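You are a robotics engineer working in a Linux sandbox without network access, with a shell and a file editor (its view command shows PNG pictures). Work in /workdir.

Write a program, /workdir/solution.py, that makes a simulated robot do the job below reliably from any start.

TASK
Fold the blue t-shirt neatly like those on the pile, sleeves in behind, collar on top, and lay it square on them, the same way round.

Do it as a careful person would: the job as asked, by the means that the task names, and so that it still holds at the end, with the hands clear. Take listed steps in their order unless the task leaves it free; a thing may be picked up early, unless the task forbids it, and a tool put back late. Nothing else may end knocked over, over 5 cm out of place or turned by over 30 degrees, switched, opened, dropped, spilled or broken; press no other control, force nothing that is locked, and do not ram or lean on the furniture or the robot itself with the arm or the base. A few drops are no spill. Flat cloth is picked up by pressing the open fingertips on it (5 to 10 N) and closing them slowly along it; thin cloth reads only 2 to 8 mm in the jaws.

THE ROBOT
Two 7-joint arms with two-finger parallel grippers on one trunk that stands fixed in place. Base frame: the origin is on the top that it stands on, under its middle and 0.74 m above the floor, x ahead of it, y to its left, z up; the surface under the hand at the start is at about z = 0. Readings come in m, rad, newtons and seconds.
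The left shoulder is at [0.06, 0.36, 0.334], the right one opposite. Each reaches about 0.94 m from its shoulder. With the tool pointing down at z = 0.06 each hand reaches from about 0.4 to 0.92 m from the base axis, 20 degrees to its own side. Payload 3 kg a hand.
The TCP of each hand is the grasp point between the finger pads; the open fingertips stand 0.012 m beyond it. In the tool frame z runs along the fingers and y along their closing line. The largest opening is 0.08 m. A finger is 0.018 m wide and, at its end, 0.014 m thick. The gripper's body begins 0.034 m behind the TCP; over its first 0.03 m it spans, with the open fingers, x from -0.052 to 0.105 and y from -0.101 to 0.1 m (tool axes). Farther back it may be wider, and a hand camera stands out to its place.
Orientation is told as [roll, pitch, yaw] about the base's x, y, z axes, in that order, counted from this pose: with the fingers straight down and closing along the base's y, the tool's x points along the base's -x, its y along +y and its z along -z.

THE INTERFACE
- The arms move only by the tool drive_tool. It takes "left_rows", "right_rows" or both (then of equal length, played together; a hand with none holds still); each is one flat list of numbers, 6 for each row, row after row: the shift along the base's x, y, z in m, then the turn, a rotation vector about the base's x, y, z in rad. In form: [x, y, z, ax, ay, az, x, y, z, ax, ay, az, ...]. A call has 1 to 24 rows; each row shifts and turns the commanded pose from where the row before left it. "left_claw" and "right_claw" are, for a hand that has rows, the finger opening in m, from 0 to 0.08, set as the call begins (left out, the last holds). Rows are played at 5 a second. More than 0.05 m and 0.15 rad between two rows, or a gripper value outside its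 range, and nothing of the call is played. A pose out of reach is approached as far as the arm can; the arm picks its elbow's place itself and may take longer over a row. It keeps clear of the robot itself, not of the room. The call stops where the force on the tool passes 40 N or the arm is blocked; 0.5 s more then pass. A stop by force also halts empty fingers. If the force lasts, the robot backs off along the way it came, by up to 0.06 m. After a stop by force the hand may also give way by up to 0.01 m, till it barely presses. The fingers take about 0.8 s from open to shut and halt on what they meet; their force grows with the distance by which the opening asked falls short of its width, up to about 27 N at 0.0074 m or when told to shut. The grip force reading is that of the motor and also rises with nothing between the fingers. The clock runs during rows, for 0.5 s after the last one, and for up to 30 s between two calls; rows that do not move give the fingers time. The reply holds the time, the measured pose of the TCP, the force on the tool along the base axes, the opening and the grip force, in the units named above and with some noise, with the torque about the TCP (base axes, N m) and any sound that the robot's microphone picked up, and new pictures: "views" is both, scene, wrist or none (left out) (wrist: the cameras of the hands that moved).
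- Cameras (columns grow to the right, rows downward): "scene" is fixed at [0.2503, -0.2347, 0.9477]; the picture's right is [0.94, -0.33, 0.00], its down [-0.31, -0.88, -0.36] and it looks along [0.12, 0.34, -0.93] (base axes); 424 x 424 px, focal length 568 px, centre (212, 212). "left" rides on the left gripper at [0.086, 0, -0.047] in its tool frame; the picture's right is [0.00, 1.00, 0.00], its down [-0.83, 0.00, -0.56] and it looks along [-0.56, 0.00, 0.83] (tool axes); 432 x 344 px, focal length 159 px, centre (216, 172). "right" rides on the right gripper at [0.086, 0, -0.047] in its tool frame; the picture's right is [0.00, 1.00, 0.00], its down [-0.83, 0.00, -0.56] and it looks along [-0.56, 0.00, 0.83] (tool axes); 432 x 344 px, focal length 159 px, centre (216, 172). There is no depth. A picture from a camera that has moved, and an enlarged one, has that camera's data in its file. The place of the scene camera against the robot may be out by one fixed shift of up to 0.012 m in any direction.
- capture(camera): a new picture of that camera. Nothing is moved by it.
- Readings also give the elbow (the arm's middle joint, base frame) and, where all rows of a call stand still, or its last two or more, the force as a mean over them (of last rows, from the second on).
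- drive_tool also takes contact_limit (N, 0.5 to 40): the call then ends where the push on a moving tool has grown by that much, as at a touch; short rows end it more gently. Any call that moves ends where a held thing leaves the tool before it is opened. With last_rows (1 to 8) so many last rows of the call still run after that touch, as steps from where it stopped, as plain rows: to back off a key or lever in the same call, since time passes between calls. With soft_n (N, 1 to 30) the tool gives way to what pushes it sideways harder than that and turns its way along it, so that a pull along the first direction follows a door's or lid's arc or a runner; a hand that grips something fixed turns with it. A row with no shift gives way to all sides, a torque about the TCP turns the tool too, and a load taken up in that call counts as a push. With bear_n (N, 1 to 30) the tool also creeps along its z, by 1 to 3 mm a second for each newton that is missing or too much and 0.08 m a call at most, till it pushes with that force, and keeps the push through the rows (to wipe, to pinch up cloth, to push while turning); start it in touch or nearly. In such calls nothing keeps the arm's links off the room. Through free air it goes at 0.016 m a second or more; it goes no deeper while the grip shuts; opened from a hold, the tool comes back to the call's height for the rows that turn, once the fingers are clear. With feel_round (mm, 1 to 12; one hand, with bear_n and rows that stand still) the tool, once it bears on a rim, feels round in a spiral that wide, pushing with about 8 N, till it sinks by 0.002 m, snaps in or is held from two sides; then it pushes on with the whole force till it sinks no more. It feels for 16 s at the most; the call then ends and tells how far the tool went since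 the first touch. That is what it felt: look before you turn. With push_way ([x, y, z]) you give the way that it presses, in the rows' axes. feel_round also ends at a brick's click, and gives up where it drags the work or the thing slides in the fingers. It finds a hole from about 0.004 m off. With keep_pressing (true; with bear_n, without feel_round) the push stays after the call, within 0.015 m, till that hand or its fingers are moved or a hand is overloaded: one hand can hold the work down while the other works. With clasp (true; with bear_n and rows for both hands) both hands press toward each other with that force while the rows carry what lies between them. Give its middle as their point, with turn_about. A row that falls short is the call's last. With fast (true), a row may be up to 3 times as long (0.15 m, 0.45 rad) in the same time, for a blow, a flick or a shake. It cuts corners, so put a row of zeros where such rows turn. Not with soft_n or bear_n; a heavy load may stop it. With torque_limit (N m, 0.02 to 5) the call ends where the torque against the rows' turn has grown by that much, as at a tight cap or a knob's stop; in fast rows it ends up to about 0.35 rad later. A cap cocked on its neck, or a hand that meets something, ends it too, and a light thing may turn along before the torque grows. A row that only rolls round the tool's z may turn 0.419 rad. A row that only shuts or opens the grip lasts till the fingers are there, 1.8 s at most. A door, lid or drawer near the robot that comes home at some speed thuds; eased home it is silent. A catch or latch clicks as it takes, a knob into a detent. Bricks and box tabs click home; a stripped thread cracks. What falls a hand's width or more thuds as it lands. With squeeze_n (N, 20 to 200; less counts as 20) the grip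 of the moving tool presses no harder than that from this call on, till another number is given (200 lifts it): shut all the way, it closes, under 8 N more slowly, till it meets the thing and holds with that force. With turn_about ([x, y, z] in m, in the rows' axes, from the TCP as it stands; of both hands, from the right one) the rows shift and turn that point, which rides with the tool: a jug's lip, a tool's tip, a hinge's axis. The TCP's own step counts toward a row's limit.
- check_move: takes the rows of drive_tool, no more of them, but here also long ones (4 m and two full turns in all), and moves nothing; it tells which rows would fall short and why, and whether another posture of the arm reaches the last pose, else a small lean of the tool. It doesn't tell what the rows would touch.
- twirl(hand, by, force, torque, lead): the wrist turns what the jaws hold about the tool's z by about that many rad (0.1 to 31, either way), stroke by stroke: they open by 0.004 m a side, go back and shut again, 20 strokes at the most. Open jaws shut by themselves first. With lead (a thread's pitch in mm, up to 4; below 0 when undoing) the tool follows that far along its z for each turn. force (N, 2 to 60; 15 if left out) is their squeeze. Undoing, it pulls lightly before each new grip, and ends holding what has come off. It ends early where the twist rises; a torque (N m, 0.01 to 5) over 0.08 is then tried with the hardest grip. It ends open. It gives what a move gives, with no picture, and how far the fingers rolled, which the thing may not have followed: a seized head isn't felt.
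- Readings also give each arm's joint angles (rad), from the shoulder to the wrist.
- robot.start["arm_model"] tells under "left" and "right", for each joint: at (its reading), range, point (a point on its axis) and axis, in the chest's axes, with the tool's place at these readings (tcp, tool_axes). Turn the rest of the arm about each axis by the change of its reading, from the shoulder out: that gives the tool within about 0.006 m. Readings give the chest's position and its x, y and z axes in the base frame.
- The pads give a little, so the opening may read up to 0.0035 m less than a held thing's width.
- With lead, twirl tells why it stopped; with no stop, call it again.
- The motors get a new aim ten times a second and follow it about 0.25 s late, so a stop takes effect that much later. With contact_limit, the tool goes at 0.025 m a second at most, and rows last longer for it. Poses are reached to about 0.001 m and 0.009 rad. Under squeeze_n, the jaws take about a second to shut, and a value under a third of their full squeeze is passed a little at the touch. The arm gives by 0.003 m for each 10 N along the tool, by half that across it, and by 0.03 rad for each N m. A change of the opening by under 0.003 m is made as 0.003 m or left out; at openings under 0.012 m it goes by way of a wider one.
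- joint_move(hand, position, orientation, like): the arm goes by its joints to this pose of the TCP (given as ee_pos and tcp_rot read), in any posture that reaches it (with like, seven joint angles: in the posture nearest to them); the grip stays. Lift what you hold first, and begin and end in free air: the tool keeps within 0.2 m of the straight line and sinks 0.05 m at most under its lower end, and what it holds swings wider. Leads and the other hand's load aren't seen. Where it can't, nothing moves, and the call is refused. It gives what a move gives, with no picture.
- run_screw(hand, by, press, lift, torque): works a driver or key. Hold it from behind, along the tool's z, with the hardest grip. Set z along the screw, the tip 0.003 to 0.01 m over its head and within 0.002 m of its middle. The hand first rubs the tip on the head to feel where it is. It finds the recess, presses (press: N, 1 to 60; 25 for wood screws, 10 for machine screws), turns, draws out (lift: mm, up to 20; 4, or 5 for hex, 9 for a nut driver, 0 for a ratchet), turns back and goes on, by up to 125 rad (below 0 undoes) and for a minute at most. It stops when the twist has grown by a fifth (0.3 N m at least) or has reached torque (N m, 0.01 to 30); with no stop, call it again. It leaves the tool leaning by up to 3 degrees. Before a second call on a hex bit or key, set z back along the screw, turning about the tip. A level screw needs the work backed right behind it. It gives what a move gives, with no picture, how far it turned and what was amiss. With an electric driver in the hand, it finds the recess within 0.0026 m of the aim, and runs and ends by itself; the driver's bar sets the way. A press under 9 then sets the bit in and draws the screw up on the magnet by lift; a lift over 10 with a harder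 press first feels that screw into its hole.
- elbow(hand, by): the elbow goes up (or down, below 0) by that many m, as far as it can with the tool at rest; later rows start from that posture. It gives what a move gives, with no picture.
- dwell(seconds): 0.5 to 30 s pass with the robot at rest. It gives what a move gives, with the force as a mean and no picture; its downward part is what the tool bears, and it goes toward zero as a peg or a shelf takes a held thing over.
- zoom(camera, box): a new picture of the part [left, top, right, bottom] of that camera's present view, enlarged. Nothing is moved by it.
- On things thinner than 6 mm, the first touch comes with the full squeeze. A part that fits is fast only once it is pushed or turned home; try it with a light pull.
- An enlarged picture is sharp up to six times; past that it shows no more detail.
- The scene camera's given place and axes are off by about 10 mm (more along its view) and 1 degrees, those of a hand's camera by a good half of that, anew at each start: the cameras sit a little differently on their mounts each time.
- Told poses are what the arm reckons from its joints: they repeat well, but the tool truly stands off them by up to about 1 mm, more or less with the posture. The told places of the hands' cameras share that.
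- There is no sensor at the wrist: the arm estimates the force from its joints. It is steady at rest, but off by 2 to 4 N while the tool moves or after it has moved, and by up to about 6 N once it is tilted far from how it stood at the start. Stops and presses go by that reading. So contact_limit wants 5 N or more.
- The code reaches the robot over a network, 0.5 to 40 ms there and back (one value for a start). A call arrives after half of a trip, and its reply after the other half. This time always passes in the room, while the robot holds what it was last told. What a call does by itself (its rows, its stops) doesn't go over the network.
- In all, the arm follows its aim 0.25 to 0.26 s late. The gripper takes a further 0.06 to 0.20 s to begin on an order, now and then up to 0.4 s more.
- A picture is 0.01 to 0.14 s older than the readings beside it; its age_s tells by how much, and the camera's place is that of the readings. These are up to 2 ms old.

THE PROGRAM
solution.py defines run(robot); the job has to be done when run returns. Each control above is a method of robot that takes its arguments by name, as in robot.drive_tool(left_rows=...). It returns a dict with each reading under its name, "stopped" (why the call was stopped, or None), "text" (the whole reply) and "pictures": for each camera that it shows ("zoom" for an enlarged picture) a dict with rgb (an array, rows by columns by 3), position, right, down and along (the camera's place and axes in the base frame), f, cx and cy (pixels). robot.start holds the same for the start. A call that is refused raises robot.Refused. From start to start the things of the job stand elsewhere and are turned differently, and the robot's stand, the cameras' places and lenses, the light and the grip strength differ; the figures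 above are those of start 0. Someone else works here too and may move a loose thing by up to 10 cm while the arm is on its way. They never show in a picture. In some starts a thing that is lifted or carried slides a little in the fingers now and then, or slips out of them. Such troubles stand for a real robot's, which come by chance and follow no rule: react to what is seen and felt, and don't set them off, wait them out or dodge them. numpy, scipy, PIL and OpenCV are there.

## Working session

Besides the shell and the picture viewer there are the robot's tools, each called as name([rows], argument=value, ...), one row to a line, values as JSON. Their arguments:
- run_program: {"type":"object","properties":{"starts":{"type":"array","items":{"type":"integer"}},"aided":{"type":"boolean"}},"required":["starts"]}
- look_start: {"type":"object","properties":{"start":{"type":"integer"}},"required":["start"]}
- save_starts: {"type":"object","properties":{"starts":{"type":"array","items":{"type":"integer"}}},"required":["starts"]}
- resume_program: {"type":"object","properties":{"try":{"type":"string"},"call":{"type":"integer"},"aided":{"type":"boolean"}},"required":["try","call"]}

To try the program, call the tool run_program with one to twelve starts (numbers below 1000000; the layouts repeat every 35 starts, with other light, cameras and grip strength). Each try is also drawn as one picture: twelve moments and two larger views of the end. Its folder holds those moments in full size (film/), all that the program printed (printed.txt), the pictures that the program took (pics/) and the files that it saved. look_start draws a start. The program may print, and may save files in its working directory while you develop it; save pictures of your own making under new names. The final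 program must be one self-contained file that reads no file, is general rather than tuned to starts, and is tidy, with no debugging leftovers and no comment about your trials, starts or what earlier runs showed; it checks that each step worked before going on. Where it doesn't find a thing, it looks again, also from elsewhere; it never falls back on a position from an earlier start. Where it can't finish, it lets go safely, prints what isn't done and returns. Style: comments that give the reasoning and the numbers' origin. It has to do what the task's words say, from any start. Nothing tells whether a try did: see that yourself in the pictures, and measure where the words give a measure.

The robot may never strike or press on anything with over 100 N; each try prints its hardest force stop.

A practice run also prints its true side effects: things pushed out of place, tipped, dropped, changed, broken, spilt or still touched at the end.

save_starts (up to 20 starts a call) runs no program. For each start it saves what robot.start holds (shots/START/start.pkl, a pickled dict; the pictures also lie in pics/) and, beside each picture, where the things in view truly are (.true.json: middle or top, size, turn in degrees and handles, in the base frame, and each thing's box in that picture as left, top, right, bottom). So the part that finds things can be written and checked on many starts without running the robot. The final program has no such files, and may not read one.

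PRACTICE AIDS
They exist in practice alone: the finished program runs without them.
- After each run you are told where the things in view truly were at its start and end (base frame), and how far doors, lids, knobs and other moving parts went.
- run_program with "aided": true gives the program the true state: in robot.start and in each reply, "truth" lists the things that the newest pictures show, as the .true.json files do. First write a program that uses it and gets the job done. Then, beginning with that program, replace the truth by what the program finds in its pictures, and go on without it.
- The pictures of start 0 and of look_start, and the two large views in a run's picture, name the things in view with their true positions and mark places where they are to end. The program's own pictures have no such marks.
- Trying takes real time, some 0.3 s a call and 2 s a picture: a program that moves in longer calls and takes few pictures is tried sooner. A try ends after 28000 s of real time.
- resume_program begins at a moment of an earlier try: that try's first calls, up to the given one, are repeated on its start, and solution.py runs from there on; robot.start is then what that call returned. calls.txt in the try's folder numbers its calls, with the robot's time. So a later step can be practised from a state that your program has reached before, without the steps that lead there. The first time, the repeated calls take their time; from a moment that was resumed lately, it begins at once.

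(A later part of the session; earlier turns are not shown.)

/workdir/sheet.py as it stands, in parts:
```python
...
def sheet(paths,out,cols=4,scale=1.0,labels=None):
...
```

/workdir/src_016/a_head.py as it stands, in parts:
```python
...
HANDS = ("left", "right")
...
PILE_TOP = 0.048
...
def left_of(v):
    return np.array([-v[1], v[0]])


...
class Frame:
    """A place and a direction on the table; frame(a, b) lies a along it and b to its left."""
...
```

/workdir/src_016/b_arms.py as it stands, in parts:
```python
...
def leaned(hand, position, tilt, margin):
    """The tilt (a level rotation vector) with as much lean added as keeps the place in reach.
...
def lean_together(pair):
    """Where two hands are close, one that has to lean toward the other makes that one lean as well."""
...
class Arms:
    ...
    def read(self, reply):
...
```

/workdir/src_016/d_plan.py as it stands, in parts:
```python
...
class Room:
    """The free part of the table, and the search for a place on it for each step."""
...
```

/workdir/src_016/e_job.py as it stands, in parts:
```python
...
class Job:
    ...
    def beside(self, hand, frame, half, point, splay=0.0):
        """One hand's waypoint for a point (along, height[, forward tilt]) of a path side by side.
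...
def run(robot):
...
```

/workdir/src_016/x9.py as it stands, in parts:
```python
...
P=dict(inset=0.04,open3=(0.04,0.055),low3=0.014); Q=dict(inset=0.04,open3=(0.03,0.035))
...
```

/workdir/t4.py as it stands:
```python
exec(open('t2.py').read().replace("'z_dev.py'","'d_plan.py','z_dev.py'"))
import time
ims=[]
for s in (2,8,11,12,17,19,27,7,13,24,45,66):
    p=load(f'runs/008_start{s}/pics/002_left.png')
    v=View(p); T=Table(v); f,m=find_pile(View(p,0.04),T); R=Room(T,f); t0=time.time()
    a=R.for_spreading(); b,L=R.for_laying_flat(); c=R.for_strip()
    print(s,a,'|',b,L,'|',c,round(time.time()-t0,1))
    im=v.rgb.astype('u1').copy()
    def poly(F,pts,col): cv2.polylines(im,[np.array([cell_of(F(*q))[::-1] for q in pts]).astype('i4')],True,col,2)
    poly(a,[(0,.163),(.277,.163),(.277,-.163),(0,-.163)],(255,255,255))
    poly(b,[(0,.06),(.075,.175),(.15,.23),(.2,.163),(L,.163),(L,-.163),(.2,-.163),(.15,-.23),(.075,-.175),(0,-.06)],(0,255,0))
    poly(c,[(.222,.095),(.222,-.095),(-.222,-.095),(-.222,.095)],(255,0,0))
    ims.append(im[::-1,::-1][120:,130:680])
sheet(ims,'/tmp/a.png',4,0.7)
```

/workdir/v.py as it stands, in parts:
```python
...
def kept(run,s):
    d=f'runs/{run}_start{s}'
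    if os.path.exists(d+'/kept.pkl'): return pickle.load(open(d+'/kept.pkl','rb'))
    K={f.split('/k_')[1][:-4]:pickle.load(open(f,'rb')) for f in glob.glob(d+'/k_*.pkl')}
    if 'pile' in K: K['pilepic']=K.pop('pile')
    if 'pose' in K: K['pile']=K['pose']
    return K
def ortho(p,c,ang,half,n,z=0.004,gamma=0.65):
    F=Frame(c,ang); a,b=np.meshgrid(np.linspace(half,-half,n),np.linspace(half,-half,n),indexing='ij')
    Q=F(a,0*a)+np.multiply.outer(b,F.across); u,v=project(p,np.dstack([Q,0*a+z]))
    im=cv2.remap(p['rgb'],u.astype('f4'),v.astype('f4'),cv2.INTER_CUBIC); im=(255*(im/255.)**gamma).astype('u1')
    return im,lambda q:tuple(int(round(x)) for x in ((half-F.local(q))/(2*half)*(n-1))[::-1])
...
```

View /tmp/a.png

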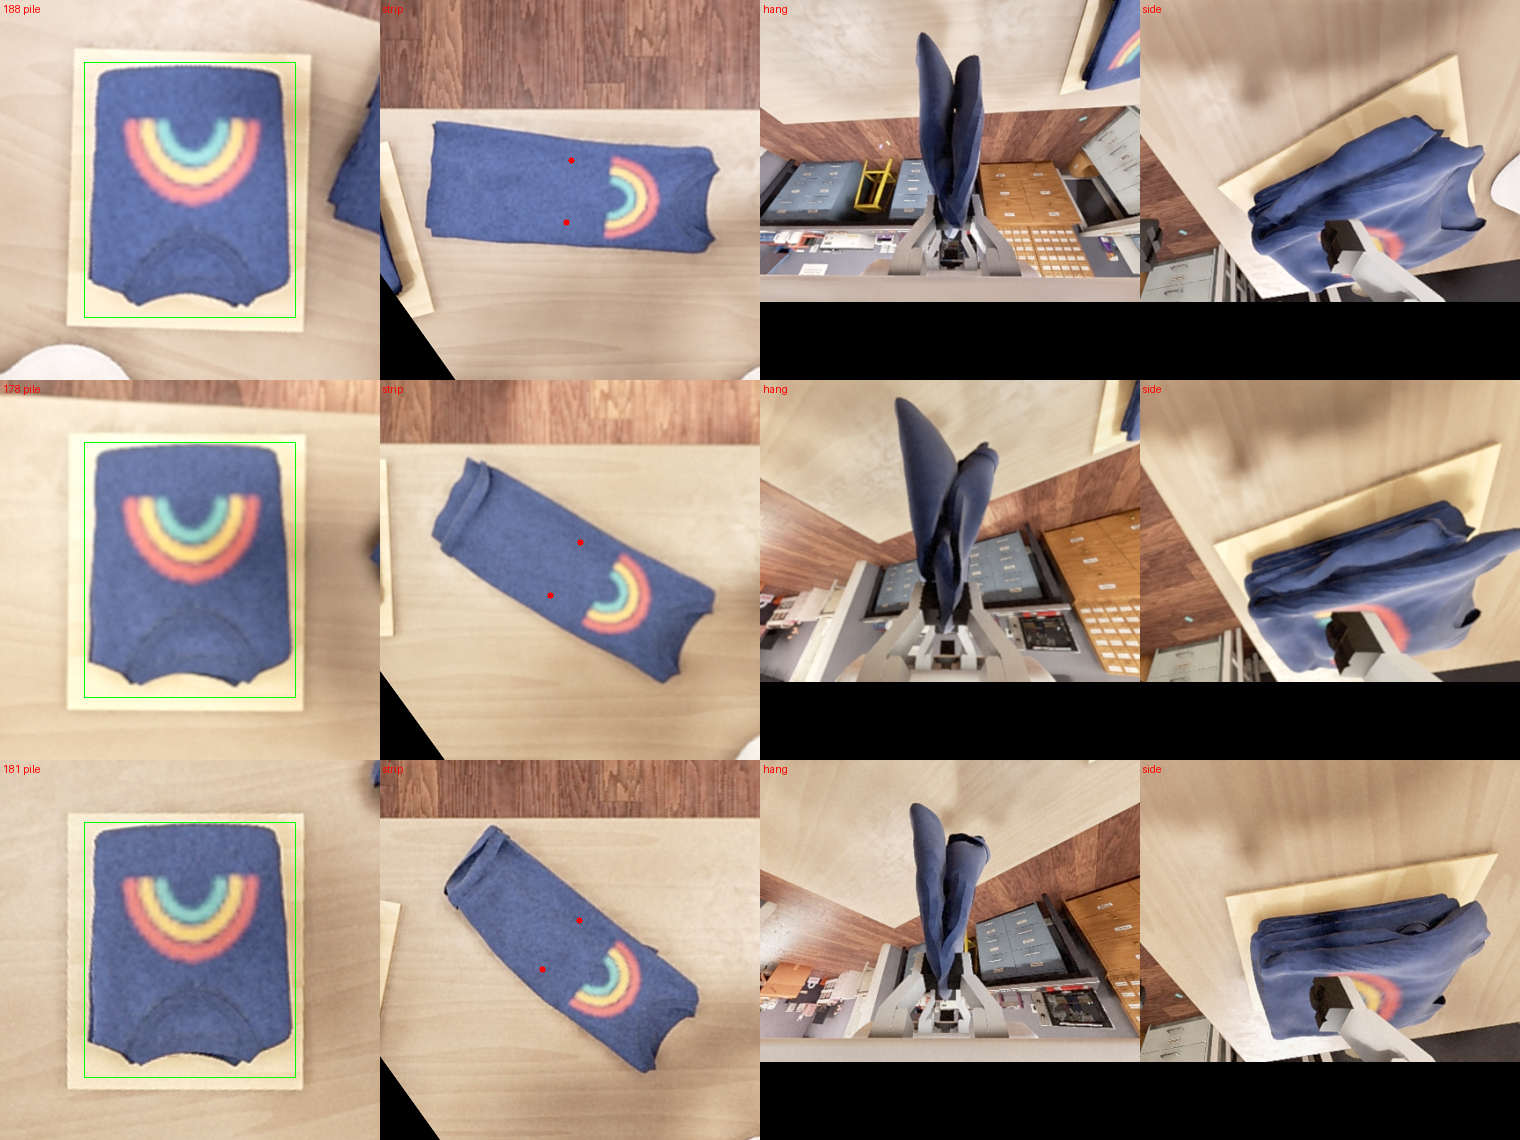

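```bash
cd /workdir; cat > t23.py <<'EOF'
exec(open('v.py').read().split("if __name__")[0])
exec(open('src/e_job.py').read().split('def run(')[0])
sw={176:9,177:-4,178:0,179:0,181:0,182:4,184:20,188:19,193:-16,194:-8,206:-5}
for s,d in sorted(sw.items(),key=lambda t:t[1]):
    K=kept('016',s); P=Frame(*K['pile'])
    j=Job.__new__(Job); j.room=Room(None,P)
    out=[]
    for pt in [(-0.12,PILE_TOP+0.215),(-0.045,PILE_TOP+.155),(0.058,PILE_TOP+.06,.2),(0.093,PILE_TOP+.03,.4)]:
        pair={h:j.beside(h,P,0.048,pt,0.33) for h in HANDS}; lean_together(pair)
        t={h:leaned(h,pair[h][:3],pair[h][4:],0) for h in HANDS}
        w={h:-left_of(t[h]) for h in HANDS}
        out.append(' '.join(f"{h[0]}({w[h]@P.along:+.2f},{w[h]@P.across:+.2f})" for h in HANDS))
    print(s,f'{d:+3d}',P,' | '.join(out))
EOF
python3 t23.py; grep -A14 "STAGE stack" runs/016_start184/log.txt | cut -c1-150;  grep -A30 "STAGE stack" runs/016_start184/log.txt | tail -16 | cut -c1-150
```

```text
193 -16 (0.396, 0.466) at 15 deg l(+0.27,+0.48) r(-0.00,-0.33) | l(+0.00,+0.33) r(-0.08,-0.42) | l(+0.20,+0.33) r(-0.22,-0.72) | l(+0.40,+0.33) r(-0.26,-0.88)
194  -8 (0.578, 0.201) at -34 deg l(+0.00,+0.33) r(-0.00,-0.33) | l(+0.00,+0.33) r(-0.00,-0.33) | l(+0.20,+0.33) r(+0.20,-0.33) | l(+0.40,+0.33) r(+0.40,-0.33)
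206  -5 (0.347, 0.365) at 13 deg l(+0.73,+0.58) r(+0.01,-0.34) | l(+0.41,+0.43) r(-0.00,-0.33) | l(+0.20,+0.33) r(+0.20,-0.33) | l(+0.40,+0.33) r(+0.19,-0.51)
177  -4 (0.545, 0.196) at -47 deg l(+0.00,+0.33) r(-0.00,-0.33) | l(+0.00,+0.33) r(-0.00,-0.33) | l(+0.20,+0.33) r(+0.20,-0.33) | l(+0.40,+0.33) r(+0.40,-0.33)
178  +0 (0.407, 0.350) at 3 deg l(+0.39,+0.48) r(+0.00,-0.33) | l(+0.07,+0.35) r(+0.00,-0.33) | l(+0.20,+0.33) r(+0.20,-0.33) | l(+0.40,+0.33) r(+0.24,-0.50)
179  +0 (0.436, 0.497) at -4 deg l(-0.00,+0.33) r(-0.06,-0.57) | l(-0.00,+0.33) r(-0.10,-0.62) | l(+0.20,+0.33) r(-0.07,-0.83) | l(+0.40,+0.33) r(-0.01,-0.97)
181  +0 (0.376, 0.335) at -11 deg l(+0.32,+0.57) r(+0.13,-0.38) | l(+0.08,+0.38) r(+0.00,-0.33) | l(+0.20,+0.33) r(+0.20,-0.33) | l(+0.40,+0.33) r(+0.40,-0.33)
182  +4 (0.386, 0.147) at 12 deg l(+0.34,-0.04) r(-0.00,-0.70) | l(+0.19,+0.20) r(-0.00,-0.46) | l(+0.20,+0.33) r(+0.20,-0.33) | l(+0.40,+0.33) r(+0.40,-0.33)
176  +9 (0.380, 0.315) at 27 deg l(+0.73,-0.01) r(+0.00,-0.67) | l(+0.44,+0.19) r(+0.00,-0.47) | l(+0.20,+0.33) r(+0.14,-0.36) | l(+0.40,+0.33) r(+0.03,-0.50)
188 +19 (0.313, 0.308) at 17 deg l(+1.07,+0.25) r(-0.00,-0.41) | l(+0.71,+0.30) r(-0.00,-0.36) | l(+0.20,+0.33) r(+0.20,-0.33) | l(+0.40,+0.33) r(+0.38,-0.34)
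184 +20 (0.347, 0.391) at 6 deg l(+0.51,+0.67) r(+0.14,-0.43) | l(+0.26,+0.45) r(+0.00,-0.33) | l(+0.20,+0.33) r(+0.18,-0.35) | l(+0.40,+0.33) r(+0.22,-0.53)
STAGE stack
joint_move left
[  948 139.4]  | l [0.448 0.402 0.443] y6 F[-0.5  0.4  0.1] o80.0 | r [ 0.399 -0.551  0.38 ] y17 F[ 0.8 -1.   0.7] o80.0 # [-0.1 -0.3  0.   2.   0.   
[  949 140.2]  | l [0.449 0.403 0.443] y6 F[-0.3  0.3  0.1] o80.0 | r [ 0.399 -0.551  0.38 ] y17 F[ 0.7 -1.1  0.8] o80.0 # [-0.1 -0.3  0.   2.   0.   
strip (0.304, -0.196) at 68 deg print [0.116 0.012] edges [-0.066  0.073] [-0.084  0.074] [-0.067  0.073] [-0.073  0.076] [-0.078  0.074] [-0.083  0.0
[  954 144.3]  | l [0.344 0.031 0.07 ] y-22 F[-2.1  1.   0.9] o60.0 | r [ 0.431 -0.002  0.07 ] y158 F[-0.7 -2.3  0.3] o59.8 # [-1.6 -0.3  2.6  2.8  0.
[  970 146.1]  | l [0.344 0.031 0.018] y-22 F[0.  1.7 2.8] o60.0 | r [ 0.432 -0.004  0.019] y158 F[-1.9 -3.7  8.2] o59.8 # [-1.8 -0.5  2.7  2.7 -0.1 -
[ 1046 151.6]  | l [0.345 0.031 0.019] y-22 F[0.  1.7 3.1] o7.0 | r [ 0.433 -0.004  0.019] y158 F[-1.  -0.7  6.9] o6.7 # [-1.8 -0.5  2.7  2.7 -0.1 -0.
[ 1061 152.5]  | l [0.344 0.032 0.078] y-22 F[-1.7  1.1 -3.4] o7.0 | r [ 0.431 -0.004  0.078] y158 F[-3.1 -1.6  1.4] o6.6 # [-1.5 -0.3  2.5  2.8 -0.1 
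[ 1096 154.9]  | l [0.343 0.032 0.318] y-22 F[ 1.7  0.4 -1.9] o7.0 | r [ 0.432 -0.005  0.318] y158 F[-0.6 -1.8 -0.4] o6.6 # [ 0.2 -0.6  0.7  2.7  0.4 
[ 1144 158.1]  | l [0.222 0.425 0.298] y-83 F[-2.5 -3.2 -0.7] o6.5 | r [0.234 0.33  0.298] y96 F[-2.6 -1.6 -0.8] o6.5 # [ 0.  -0.9 -0.7  2.8 -0.   1.7
last (0.093, 0.078, 0.4)
[ 1202 161.4]  | l [0.435 0.449 0.079] y-84 F[-1.6  0.2 -0.5] o6.1 | r [0.445 0.353 0.077] y97 F[-4.2 -3.5  0.9] o6.6 # [ 0.6  0.4 -0.9  2.4  0.7  1.1
[ 1275 167.0]  | l [0.435 0.449 0.079] y-84 F[-0.3 -0.5 -0.5] o30.1 | r [0.445 0.353 0.077] y97 F[-2.7 -3.5  0. ] o29.5 # [ 0.6  0.4 -0.9  2.4  0.7  1
[ 1285 167.9]  | l [0.454 0.452 0.086] y-84 F[-1.1  1.7 -0.1] o30.1 | r [0.465 0.356 0.086] y97 F[-1.4 -2.3  0.8] o29.5 # [ 0.6  0.4 -0.8  2.3  0.6  1
[ 1295 169.9]  | l [0.446 0.532 0.25 ] y-84 F[-1.2  1.2  0.3] o30.1 | r [0.474 0.275 0.25 ] y97 F[-1.5 -2.6 -0.3] o29.5 # [ 0.6  0.1 -1.1  2.2  0.2  1
joint_move right
[ 1300 173.5]  | l [0.446 0.532 0.25 ] y-84 F[-0.2  1.8 -0.4] o30.1 | r [ 0.401 -0.549  0.381] y17 F[-1.4  0.   2.2] o29.5 # [ 0.6  0.1 -1.1  2.2  0.2
[ 1301 174.7]  | l [0.446 0.532 0.25 ] y-84 F[-0.3  1.8 -0.5] o30.1 | r [ 0.4   -0.551  0.379] y17 F[-1.7  0.2  2.1] o80.0 # [ 0.6  0.1 -1.1  2.2  0.2
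joint_move left
[ 1306 179.0]  | l [0.448 0.401 0.442] y6 F[-1.  -1.8 -1. ] o30.1 | r [ 0.4   -0.551  0.379] y17 F[-1.9 -0.4  2.3] o80.0 # [-0.1 -0.3  0.   2.   0.   
[ 1307 180.2]  | l [0.448 0.402 0.443] y6 F[-0.5 -1.  -1.1] o79.6 | r [ 0.4   -0.551  0.379] y17 F[-1.8 -0.5  2.3] o80.0 # [-0.1 -0.3  0.   2.   0.   
end out 0.004 print 0.005 0.023 -0.0
joint_move left
[ 1311 183.0]  | l [0.438 0.231 0.153] y69 F[-0.2  1.3  0.7] o79.6 | r [ 0.4   -0.551  0.379] y17 F[-1.6 -0.5  2.3] o80.0 # [-0.4 -0.1  0.7  2.7  0.2 
[ 1312 183.7]  | l [0.438 0.231 0.153] y68 F[0.1 1.  0.4] o79.6 | r [ 0.4   -0.551  0.379] y17 F[-1.7 -0.6  2.2] o80.0 # [-0.4 -0.1  0.7  2.7  0.2  0.
joint_move right
[ 1316 185.3]  | l [0.438 0.231 0.153] y68 F[0.1 1.  0.4] o79.6 | r [ 0.4  -0.55  0.38] y17 F[-1.7 -0.1  1.4] o80.0 # [-0.4 -0.1  0.7  2.7  0.2  0.5  
[ 1317 186.0]  | l [0.438 0.231 0.153] y68 F[0.1 1.  0.4] o79.6 | r [ 0.4   -0.551  0.38 ] y17 F[-1.9 -0.6  0.9] o80.0 # [-0.4 -0.1  0.7  2.7  0.2  0.
joint_move left
[ 1320 189.8]  | l [0.45  0.299 0.4  ] y-57 F[-1.5  1.4 -1.3] o79.6 | r [ 0.4   -0.551  0.38 ] y17 F[-2.  -0.6  0.9] o80.0 # [ 0.2 -0.5  0.   2.4 -0. 
```

```bash
cd /workdir; cat > t24.py <<'EOF'
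"""t24.py RUN : close-up of the hem with its pinch mark"""
exec(open('v.py').read().split("if __name__")[0])
run=sys.argv[1]; ims=[];lab=[]
for d in sorted(glob.glob(f'runs/{run}_start*')):
    s=d.split('start')[1]; K=kept(run,s)
    for t in ('flat2','flat2_'):
        if t not in K or 'marks' not in K[t]: continue
        p=K[t]; m=p['marks'][0]
        im,px=ortho(p,m+[-.03,.06],0.0,.17,360,.004); cv2.circle(im,px(m),3,(255,0,0),-1)
        ims.append(np.ascontiguousarray(im[40:280])); lab.append(s+t[5:])
sheet(ims,'/tmp/a.png',4,1,lab)
EOF
python3 t24.py 016
```

```text
(no output)
```

View /tmp/a.png

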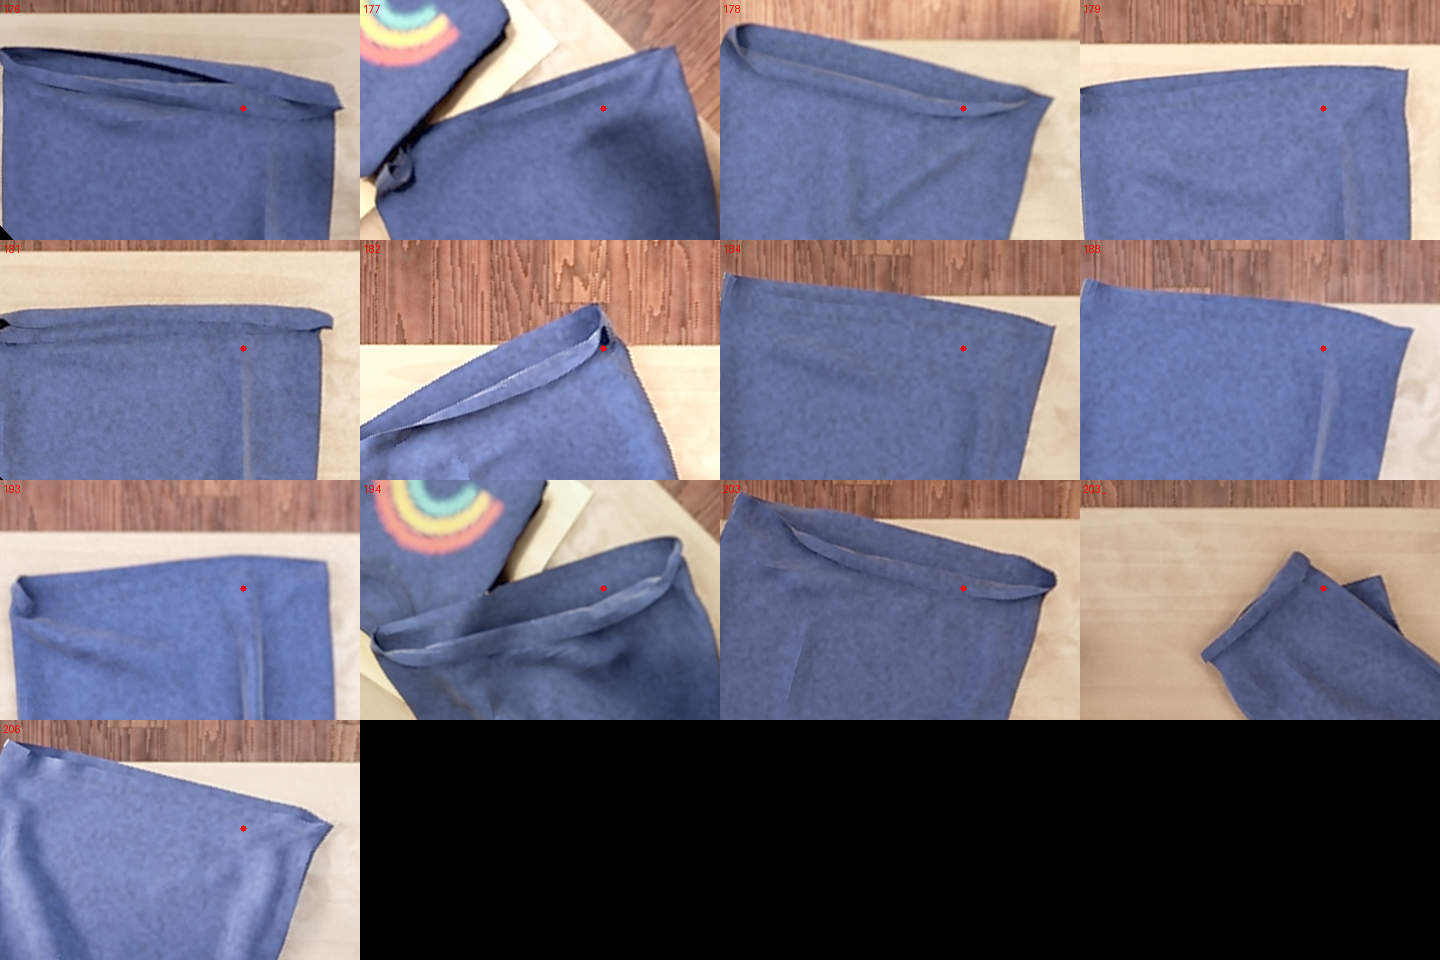

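```bash
cd /workdir; for s in 176 178 181 194 203 179; do echo $s $(ls runs/016_start$s/film | tr '\n' ' '); grep -A12 "STAGE lay_flat" runs/016_start$s/log.txt | grep "^\[" | head -8 | cut -c1-125; done
```

```text
176 00_0s.png 01_11s.png 02_28s.png 03_41s.png 04_54s.png 05_75s.png 06_87s.png 07_109s.png 08_122s.png 09_138s.png 10_162s.png 11_181s.png
[  337  53.7]  | l [ 0.369 -0.162  0.069] y-49 F[ 0.  -1.9 -0.2] o40.0 | r [ 0.347 -0.437  0.07 ] y41 F[-2.  -1.9  0.1] o40.0
[  349  55.5]  | l [ 0.369 -0.164  0.015] y-49 F[ 0.6 -0.1  3.3] o40.0 | r [ 0.348 -0.438  0.015] y41 F[ 0.  -0.4  3.7] o40.0
[  404  61.0]  | l [ 0.368 -0.164  0.015] y-49 F[ 0.9 -2.6  1.7] o3.4 | r [ 0.347 -0.437  0.015] y40 F[ 0.1 -0.1  2.8] o3.9 #
[  425  62.7]  | l [ 0.448 -0.17   0.199] y-49 F[ 1.2 -0.6 -1.8] o3.4 | r [ 0.427 -0.444  0.199] y41 F[-1.6  1.3  0. ] o3.9 #
[  495  68.0]  | l [0.469 0.097 0.153] y-95 F[-2.2 -4.4 -0.6] o2.8 | r [ 0.443 -0.204  0.153] y85 F[-0.9  2.5  2.4] o3.9 # [ 
[  513  69.4]  | l [0.597 0.085 0.036] y-95 F[-1.  -4.6 -0.1] o2.8 | r [ 0.571 -0.214  0.035] y85 F[-0.6  2.7  1.1] o3.9 # [ 
[  525  70.5]  | l [0.597 0.086 0.035] y-95 F[-0.6 -1.3 -1.2] o29.7 | r [ 0.571 -0.216  0.034] y85 F[-1.7 -0.8  0.9] o29.7 # 
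[  532  71.2]  | l [0.631 0.083 0.042] y-95 F[-0.8 -0.7 -1.2] o29.7 | r [ 0.605 -0.219  0.042] y85 F[-2.   0.  -0.9] o29.7 # 
178 00_0s.png 01_14s.png 02_31s.png 03_49s.png 04_61s.png 05_81s.png 06_92s.png 07_111s.png 08_127s.png 09_142s.png 10_176s.png 11_192s.png
[  435  69.8]  | l [0.268 0.109 0.07 ] y-33 F[1.2 0.4 0.9] o40.0 | r [ 0.325 -0.162  0.069] y56 F[-0.4 -1.   1.1] o39.5 # [ 0
[  449  71.6]  | l [0.269 0.109 0.015] y-33 F[ 0.5 -0.1  4.4] o40.0 | r [ 0.325 -0.161  0.015] y56 F[ 0.3 -2.   5. ] o39.5 # 
[  475  73.8]  | l [0.269 0.109 0.015] y-33 F[ 1.7 -1.9  5.3] o3.7 | r [ 0.325 -0.161  0.015] y57 F[-0.4 -0.2  1.5] o3.7 # [ 
[  494  75.4]  | l [0.347 0.126 0.199] y-34 F[ 0.8 -1.3 -3. ] o3.5 | r [ 0.403 -0.145  0.199] y57 F[-0.6 -0.5  0.6] o3.7 # [ 
[  557  80.8]  | l [0.49  0.075 0.122] y-100 F[-0.6 -3.1 -0.7] o3.2 | r [ 0.438 -0.22   0.121] y80 F[0.4 2.9 0.6] o3.7 # [ 0.
[  571  81.9]  | l [0.585 0.06  0.035] y-100 F[ 0.2 -3.3 -0.1] o3.2 | r [ 0.532 -0.236  0.035] y80 F[0.1 3.2 1. ] o3.7 # [ 0.
[  582  83.0]  | l [0.585 0.062 0.034] y-100 F[ 2.1 -2.   0.6] o30.2 | r [ 0.533 -0.238  0.035] y80 F[0.  0.6 0.8] o29.7 # [ 
[  589  83.9]  | l [0.619 0.056 0.042] y-100 F[ 1.  -0.2 -0.3] o30.2 | r [ 0.567 -0.244  0.043] y80 F[ 0.3 -1.   0.5] o29.7 #
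181 00_0s.png 01_12s.png 02_30s.png 03_42s.png 04_59s.png 05_72s.png 06_91s.png 07_105s.png 08_130s.png 09_147s.png 10_176s.png 11_193s.png
[  332  57.4]  | l [0.355 0.099 0.069] y-50 F[-0.1 -0.4 -0.5] o40.0 | r [ 0.329 -0.183  0.07 ] y40 F[0.1 2.4 0.2] o40.0 # [ 0
[  345  59.3]  | l [0.354 0.098 0.015] y-50 F[-0.8 -2.1  2.3] o40.0 | r [ 0.33  -0.183  0.015] y40 F[1.5 2.  2.7] o40.0 # [ 0
[  398  64.8]  | l [0.354 0.098 0.015] y-50 F[ 1.  -1.   2.2] o2.9 | r [ 0.33  -0.183  0.015] y40 F[2.2 1.3 3. ] o4.0 # [ 0.7
[  418  66.5]  | l [0.434 0.093 0.199] y-50 F[-0.7 -1.6 -0.4] o2.9 | r [ 0.409 -0.19   0.199] y40 F[-0.4  0.5 -3.1] o4.0 # [ 
[  484  71.9]  | l [0.51 0.13 0.09] y-90 F[-0.3 -1.1 -0.8] o2.9 | r [ 0.509 -0.171  0.092] y90 F[ 0.   1.2 -0.6] o4.0 # [ 0.7
[  496  72.8]  | l [0.575 0.13  0.036] y-90 F[ 0.4 -1.8 -0.2] o2.9 | r [ 0.576 -0.171  0.034] y90 F[-0.6  1.4 -0.9] o4.0 # [ 
[  506  73.9]  | l [0.576 0.132 0.034] y-90 F[ 0.1 -0.1 -0.5] o29.5 | r [ 0.576 -0.172  0.034] y90 F[-1.4 -0.9 -1.1] o29.9 # 
[  513  74.6]  | l [0.61  0.131 0.042] y-90 F[0.2 3.3 1.2] o29.5 | r [ 0.61  -0.172  0.042] y90 F[-0.6 -0.8 -0.8] o29.9 # [ 0
194 00_0s.png 01_12s.png 02_30s.png 03_43s.png 04_56s.png 05_71s.png 06_90s.png 07_102s.png 08_119s.png 09_136s.png 10_164s.png 11_175s.png
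[  367  56.1]  | l [0.246 0.118 0.07 ] y-35 F[-0.2 -2.2  2.3] o39.9 | r [ 0.293 -0.149  0.07 ] y55 F[1.9 1.8 0.4] o39.9 # [0.
[  379  58.1]  | l [0.246 0.119 0.015] y-35 F[ 0.2 -0.6  3.8] o39.9 | r [ 0.294 -0.15   0.015] y55 F[ 0.8 -0.6  5. ] o39.9 # 
[  449  63.6]  | l [0.246 0.118 0.015] y-35 F[-1.2 -1.9  3.6] o2.8 | r [ 0.294 -0.15   0.015] y55 F[0.3 1.2 3.2] o4.6 # [ 0.9
[  472  65.2]  | l [0.325 0.133 0.199] y-35 F[-0.4 -2.7  0.3] o2.8 | r [ 0.373 -0.136  0.199] y55 F[-0.8  1.2 -0.1] o4.6 # [ 
[  541  70.6]  | l [0.5   0.229 0.087] y-80 F[-0.5 -4.5 -1.3] o2.4 | r [ 0.553 -0.064  0.063] y100 F[0.8 2.6 1.6] o4.2 # [ 0.
[  553  71.4]  | l [0.533 0.237 0.083] y-80 F[-0.4 -4.1 -1.9] o2.4 | r [ 0.585 -0.06   0.035] y100 F[-0.3  3.8  0.8] o4.2 # [
[  571  72.9]  | l [0.533 0.237 0.083] y-80 F[-0.6 -1.5 -1.4] o29.7 | r [ 0.584 -0.062  0.034] y100 F[0.3 1.2 2.4] o30.4 # [ 
[  576  73.6]  | l [0.567 0.246 0.089] y-80 F[-0.4 -0.8 -4.3] o29.7 | r [ 0.62  -0.056  0.042] y100 F[ 0.7 -0.3  1.9] o30.4 #
203 00_0s.png 01_19s.png 02_30s.png 03_48s.png 04_62s.png 05_82s.png 06_92s.png 07_114s.png 08_126s.png 09_153s.png 10_174s.png 11_203s.png
[  345  56.6]  | l [0.304 0.112 0.07 ] y-46 F[-0.4 -1.1  0.9] o39.8 | r [ 0.299 -0.168  0.07 ] y44 F[-0.4  0.4 -0.8] o39.8 # 
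[  364  58.8]  | l [0.304 0.111 0.015] y-46 F[-1.6 -1.3  5.1] o39.8 | r [ 0.298 -0.168  0.015] y44 F[ 0.9 -0.7  4.7] o39.8 # 
[  378  59.9]  | l [0.304 0.111 0.015] y-46 F[-1.5 -3.   5.6] o2.5 | r [ 0.298 -0.168  0.015] y44 F[0.9 0.1 3.8] o3.2 # [ 0.8
[  408  62.1]  | l [0.384 0.11  0.199] y-46 F[-1.1 -0.1 -0.1] o2.5 | r [ 0.378 -0.169  0.199] y44 F[ 1.  -0.1 -1.4] o3.2 # [ 
[  474  67.5]  | l [0.552 0.065 0.064] y-100 F[-1.1 -2.7  1.2] o2.3 | r [ 0.501 -0.231  0.064] y80 F[-0.3  2.6 -0.8] o3.2 # [
[  485  68.3]  | l [0.585 0.06  0.035] y-100 F[ 0. -3.  0.] o2.3 | r [ 0.532 -0.238  0.034] y80 F[ 0.1  4.  -1.7] o3.2 # [ 0.
[  496  69.4]  | l [0.585 0.061 0.034] y-100 F[ 1.  -0.2  0.4] o30.4 | r [ 0.532 -0.239  0.034] y80 F[-0.8  2.1 -1.6] o30.4 #
[  502  70.1]  | l [0.62  0.055 0.042] y-100 F[-2.9  1.7  1.1] o30.4 | r [ 0.567 -0.244  0.042] y80 F[-1.8  0.3 -0.6] o30.4 #
179 00_0s.png 01_14s.png 02_32s.png 03_44s.png 04_55s.png 05_73s.png 06_87s.png 07_108s.png 08_121s.png 09_135s.png 10_161s.png 11_176s.png
[  340  58.5]  | l [0.296 0.146 0.07 ] y-36 F[-0.1  0.4  2.1] o39.8 | r [ 0.338 -0.13   0.07 ] y54 F[-0.3  0.2 -2.3] o40.0 # 
[  353  60.2]  | l [0.296 0.146 0.015] y-36 F[ 0.1 -0.9  4.8] o39.8 | r [ 0.338 -0.13   0.015] y54 F[ 0.3 -0.5  1.7] o40.0 # 
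[  404  65.7]  | l [0.296 0.145 0.015] y-36 F[ 0.4 -1.1  3.1] o3.8 | r [ 0.338 -0.129  0.015] y54 F[0.3 1.3 3. ] o3.8 # [ 0.7
[  430  67.4]  | l [0.375 0.158 0.199] y-36 F[-0.3 -0.9 -0.5] o3.5 | r [ 0.416 -0.118  0.2  ] y54 F[-0.9  0.  -1.8] o3.8 # [ 
[  494  72.8]  | l [0.553 0.141 0.062] y-90 F[-0.9 -1.1  0.8] o2.9 | r [ 0.552 -0.161  0.062] y90 F[-1.   1.8 -2.1] o3.8 # [ 
[  507  73.8]  | l [0.585 0.141 0.036] y-90 F[ 1.8 -2.4  1.6] o2.9 | r [ 0.585 -0.161  0.035] y90 F[-0.5  0.4 -2.3] o3.8 # [ 
[  520  74.9]  | l [0.585 0.141 0.035] y-90 F[1.6 0.  0.7] o29.9 | r [ 0.585 -0.161  0.035] y90 F[-0.4 -1.  -2.3] o29.8 # [ 0
[  527  75.6]  | l [0.62  0.141 0.043] y-90 F[-1.6  0.3  0.3] o29.9 | r [ 0.619 -0.161  0.043] y90 F[-0.3 -1.2 -1.6] o29.8 # 
```

```bash
cd /workdir; python3 -c "
from PIL import Image
fs=['016_start181/film/05_72s.png','016_start194/film/05_71s.png','016_start179/film/05_73s.png','016_start178/film/05_81s.png']
ims=[Image.open('runs/'+f).convert('RGB') for f in fs]; print([i.size for i in ims])
w,h=ims[0].size; k=760/w
c=Image.new('RGB',(1520,int(2*h*k)))
for n,i in enumerate(ims): c.paste(i.resize((760,int(h*k)),Image.LANCZOS),(n%2*760,n//2*int(h*k)))
c.save('/tmp/a.png')"
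```

```text
[(640, 400), (640, 400), (640, 400), (640, 400)]
```

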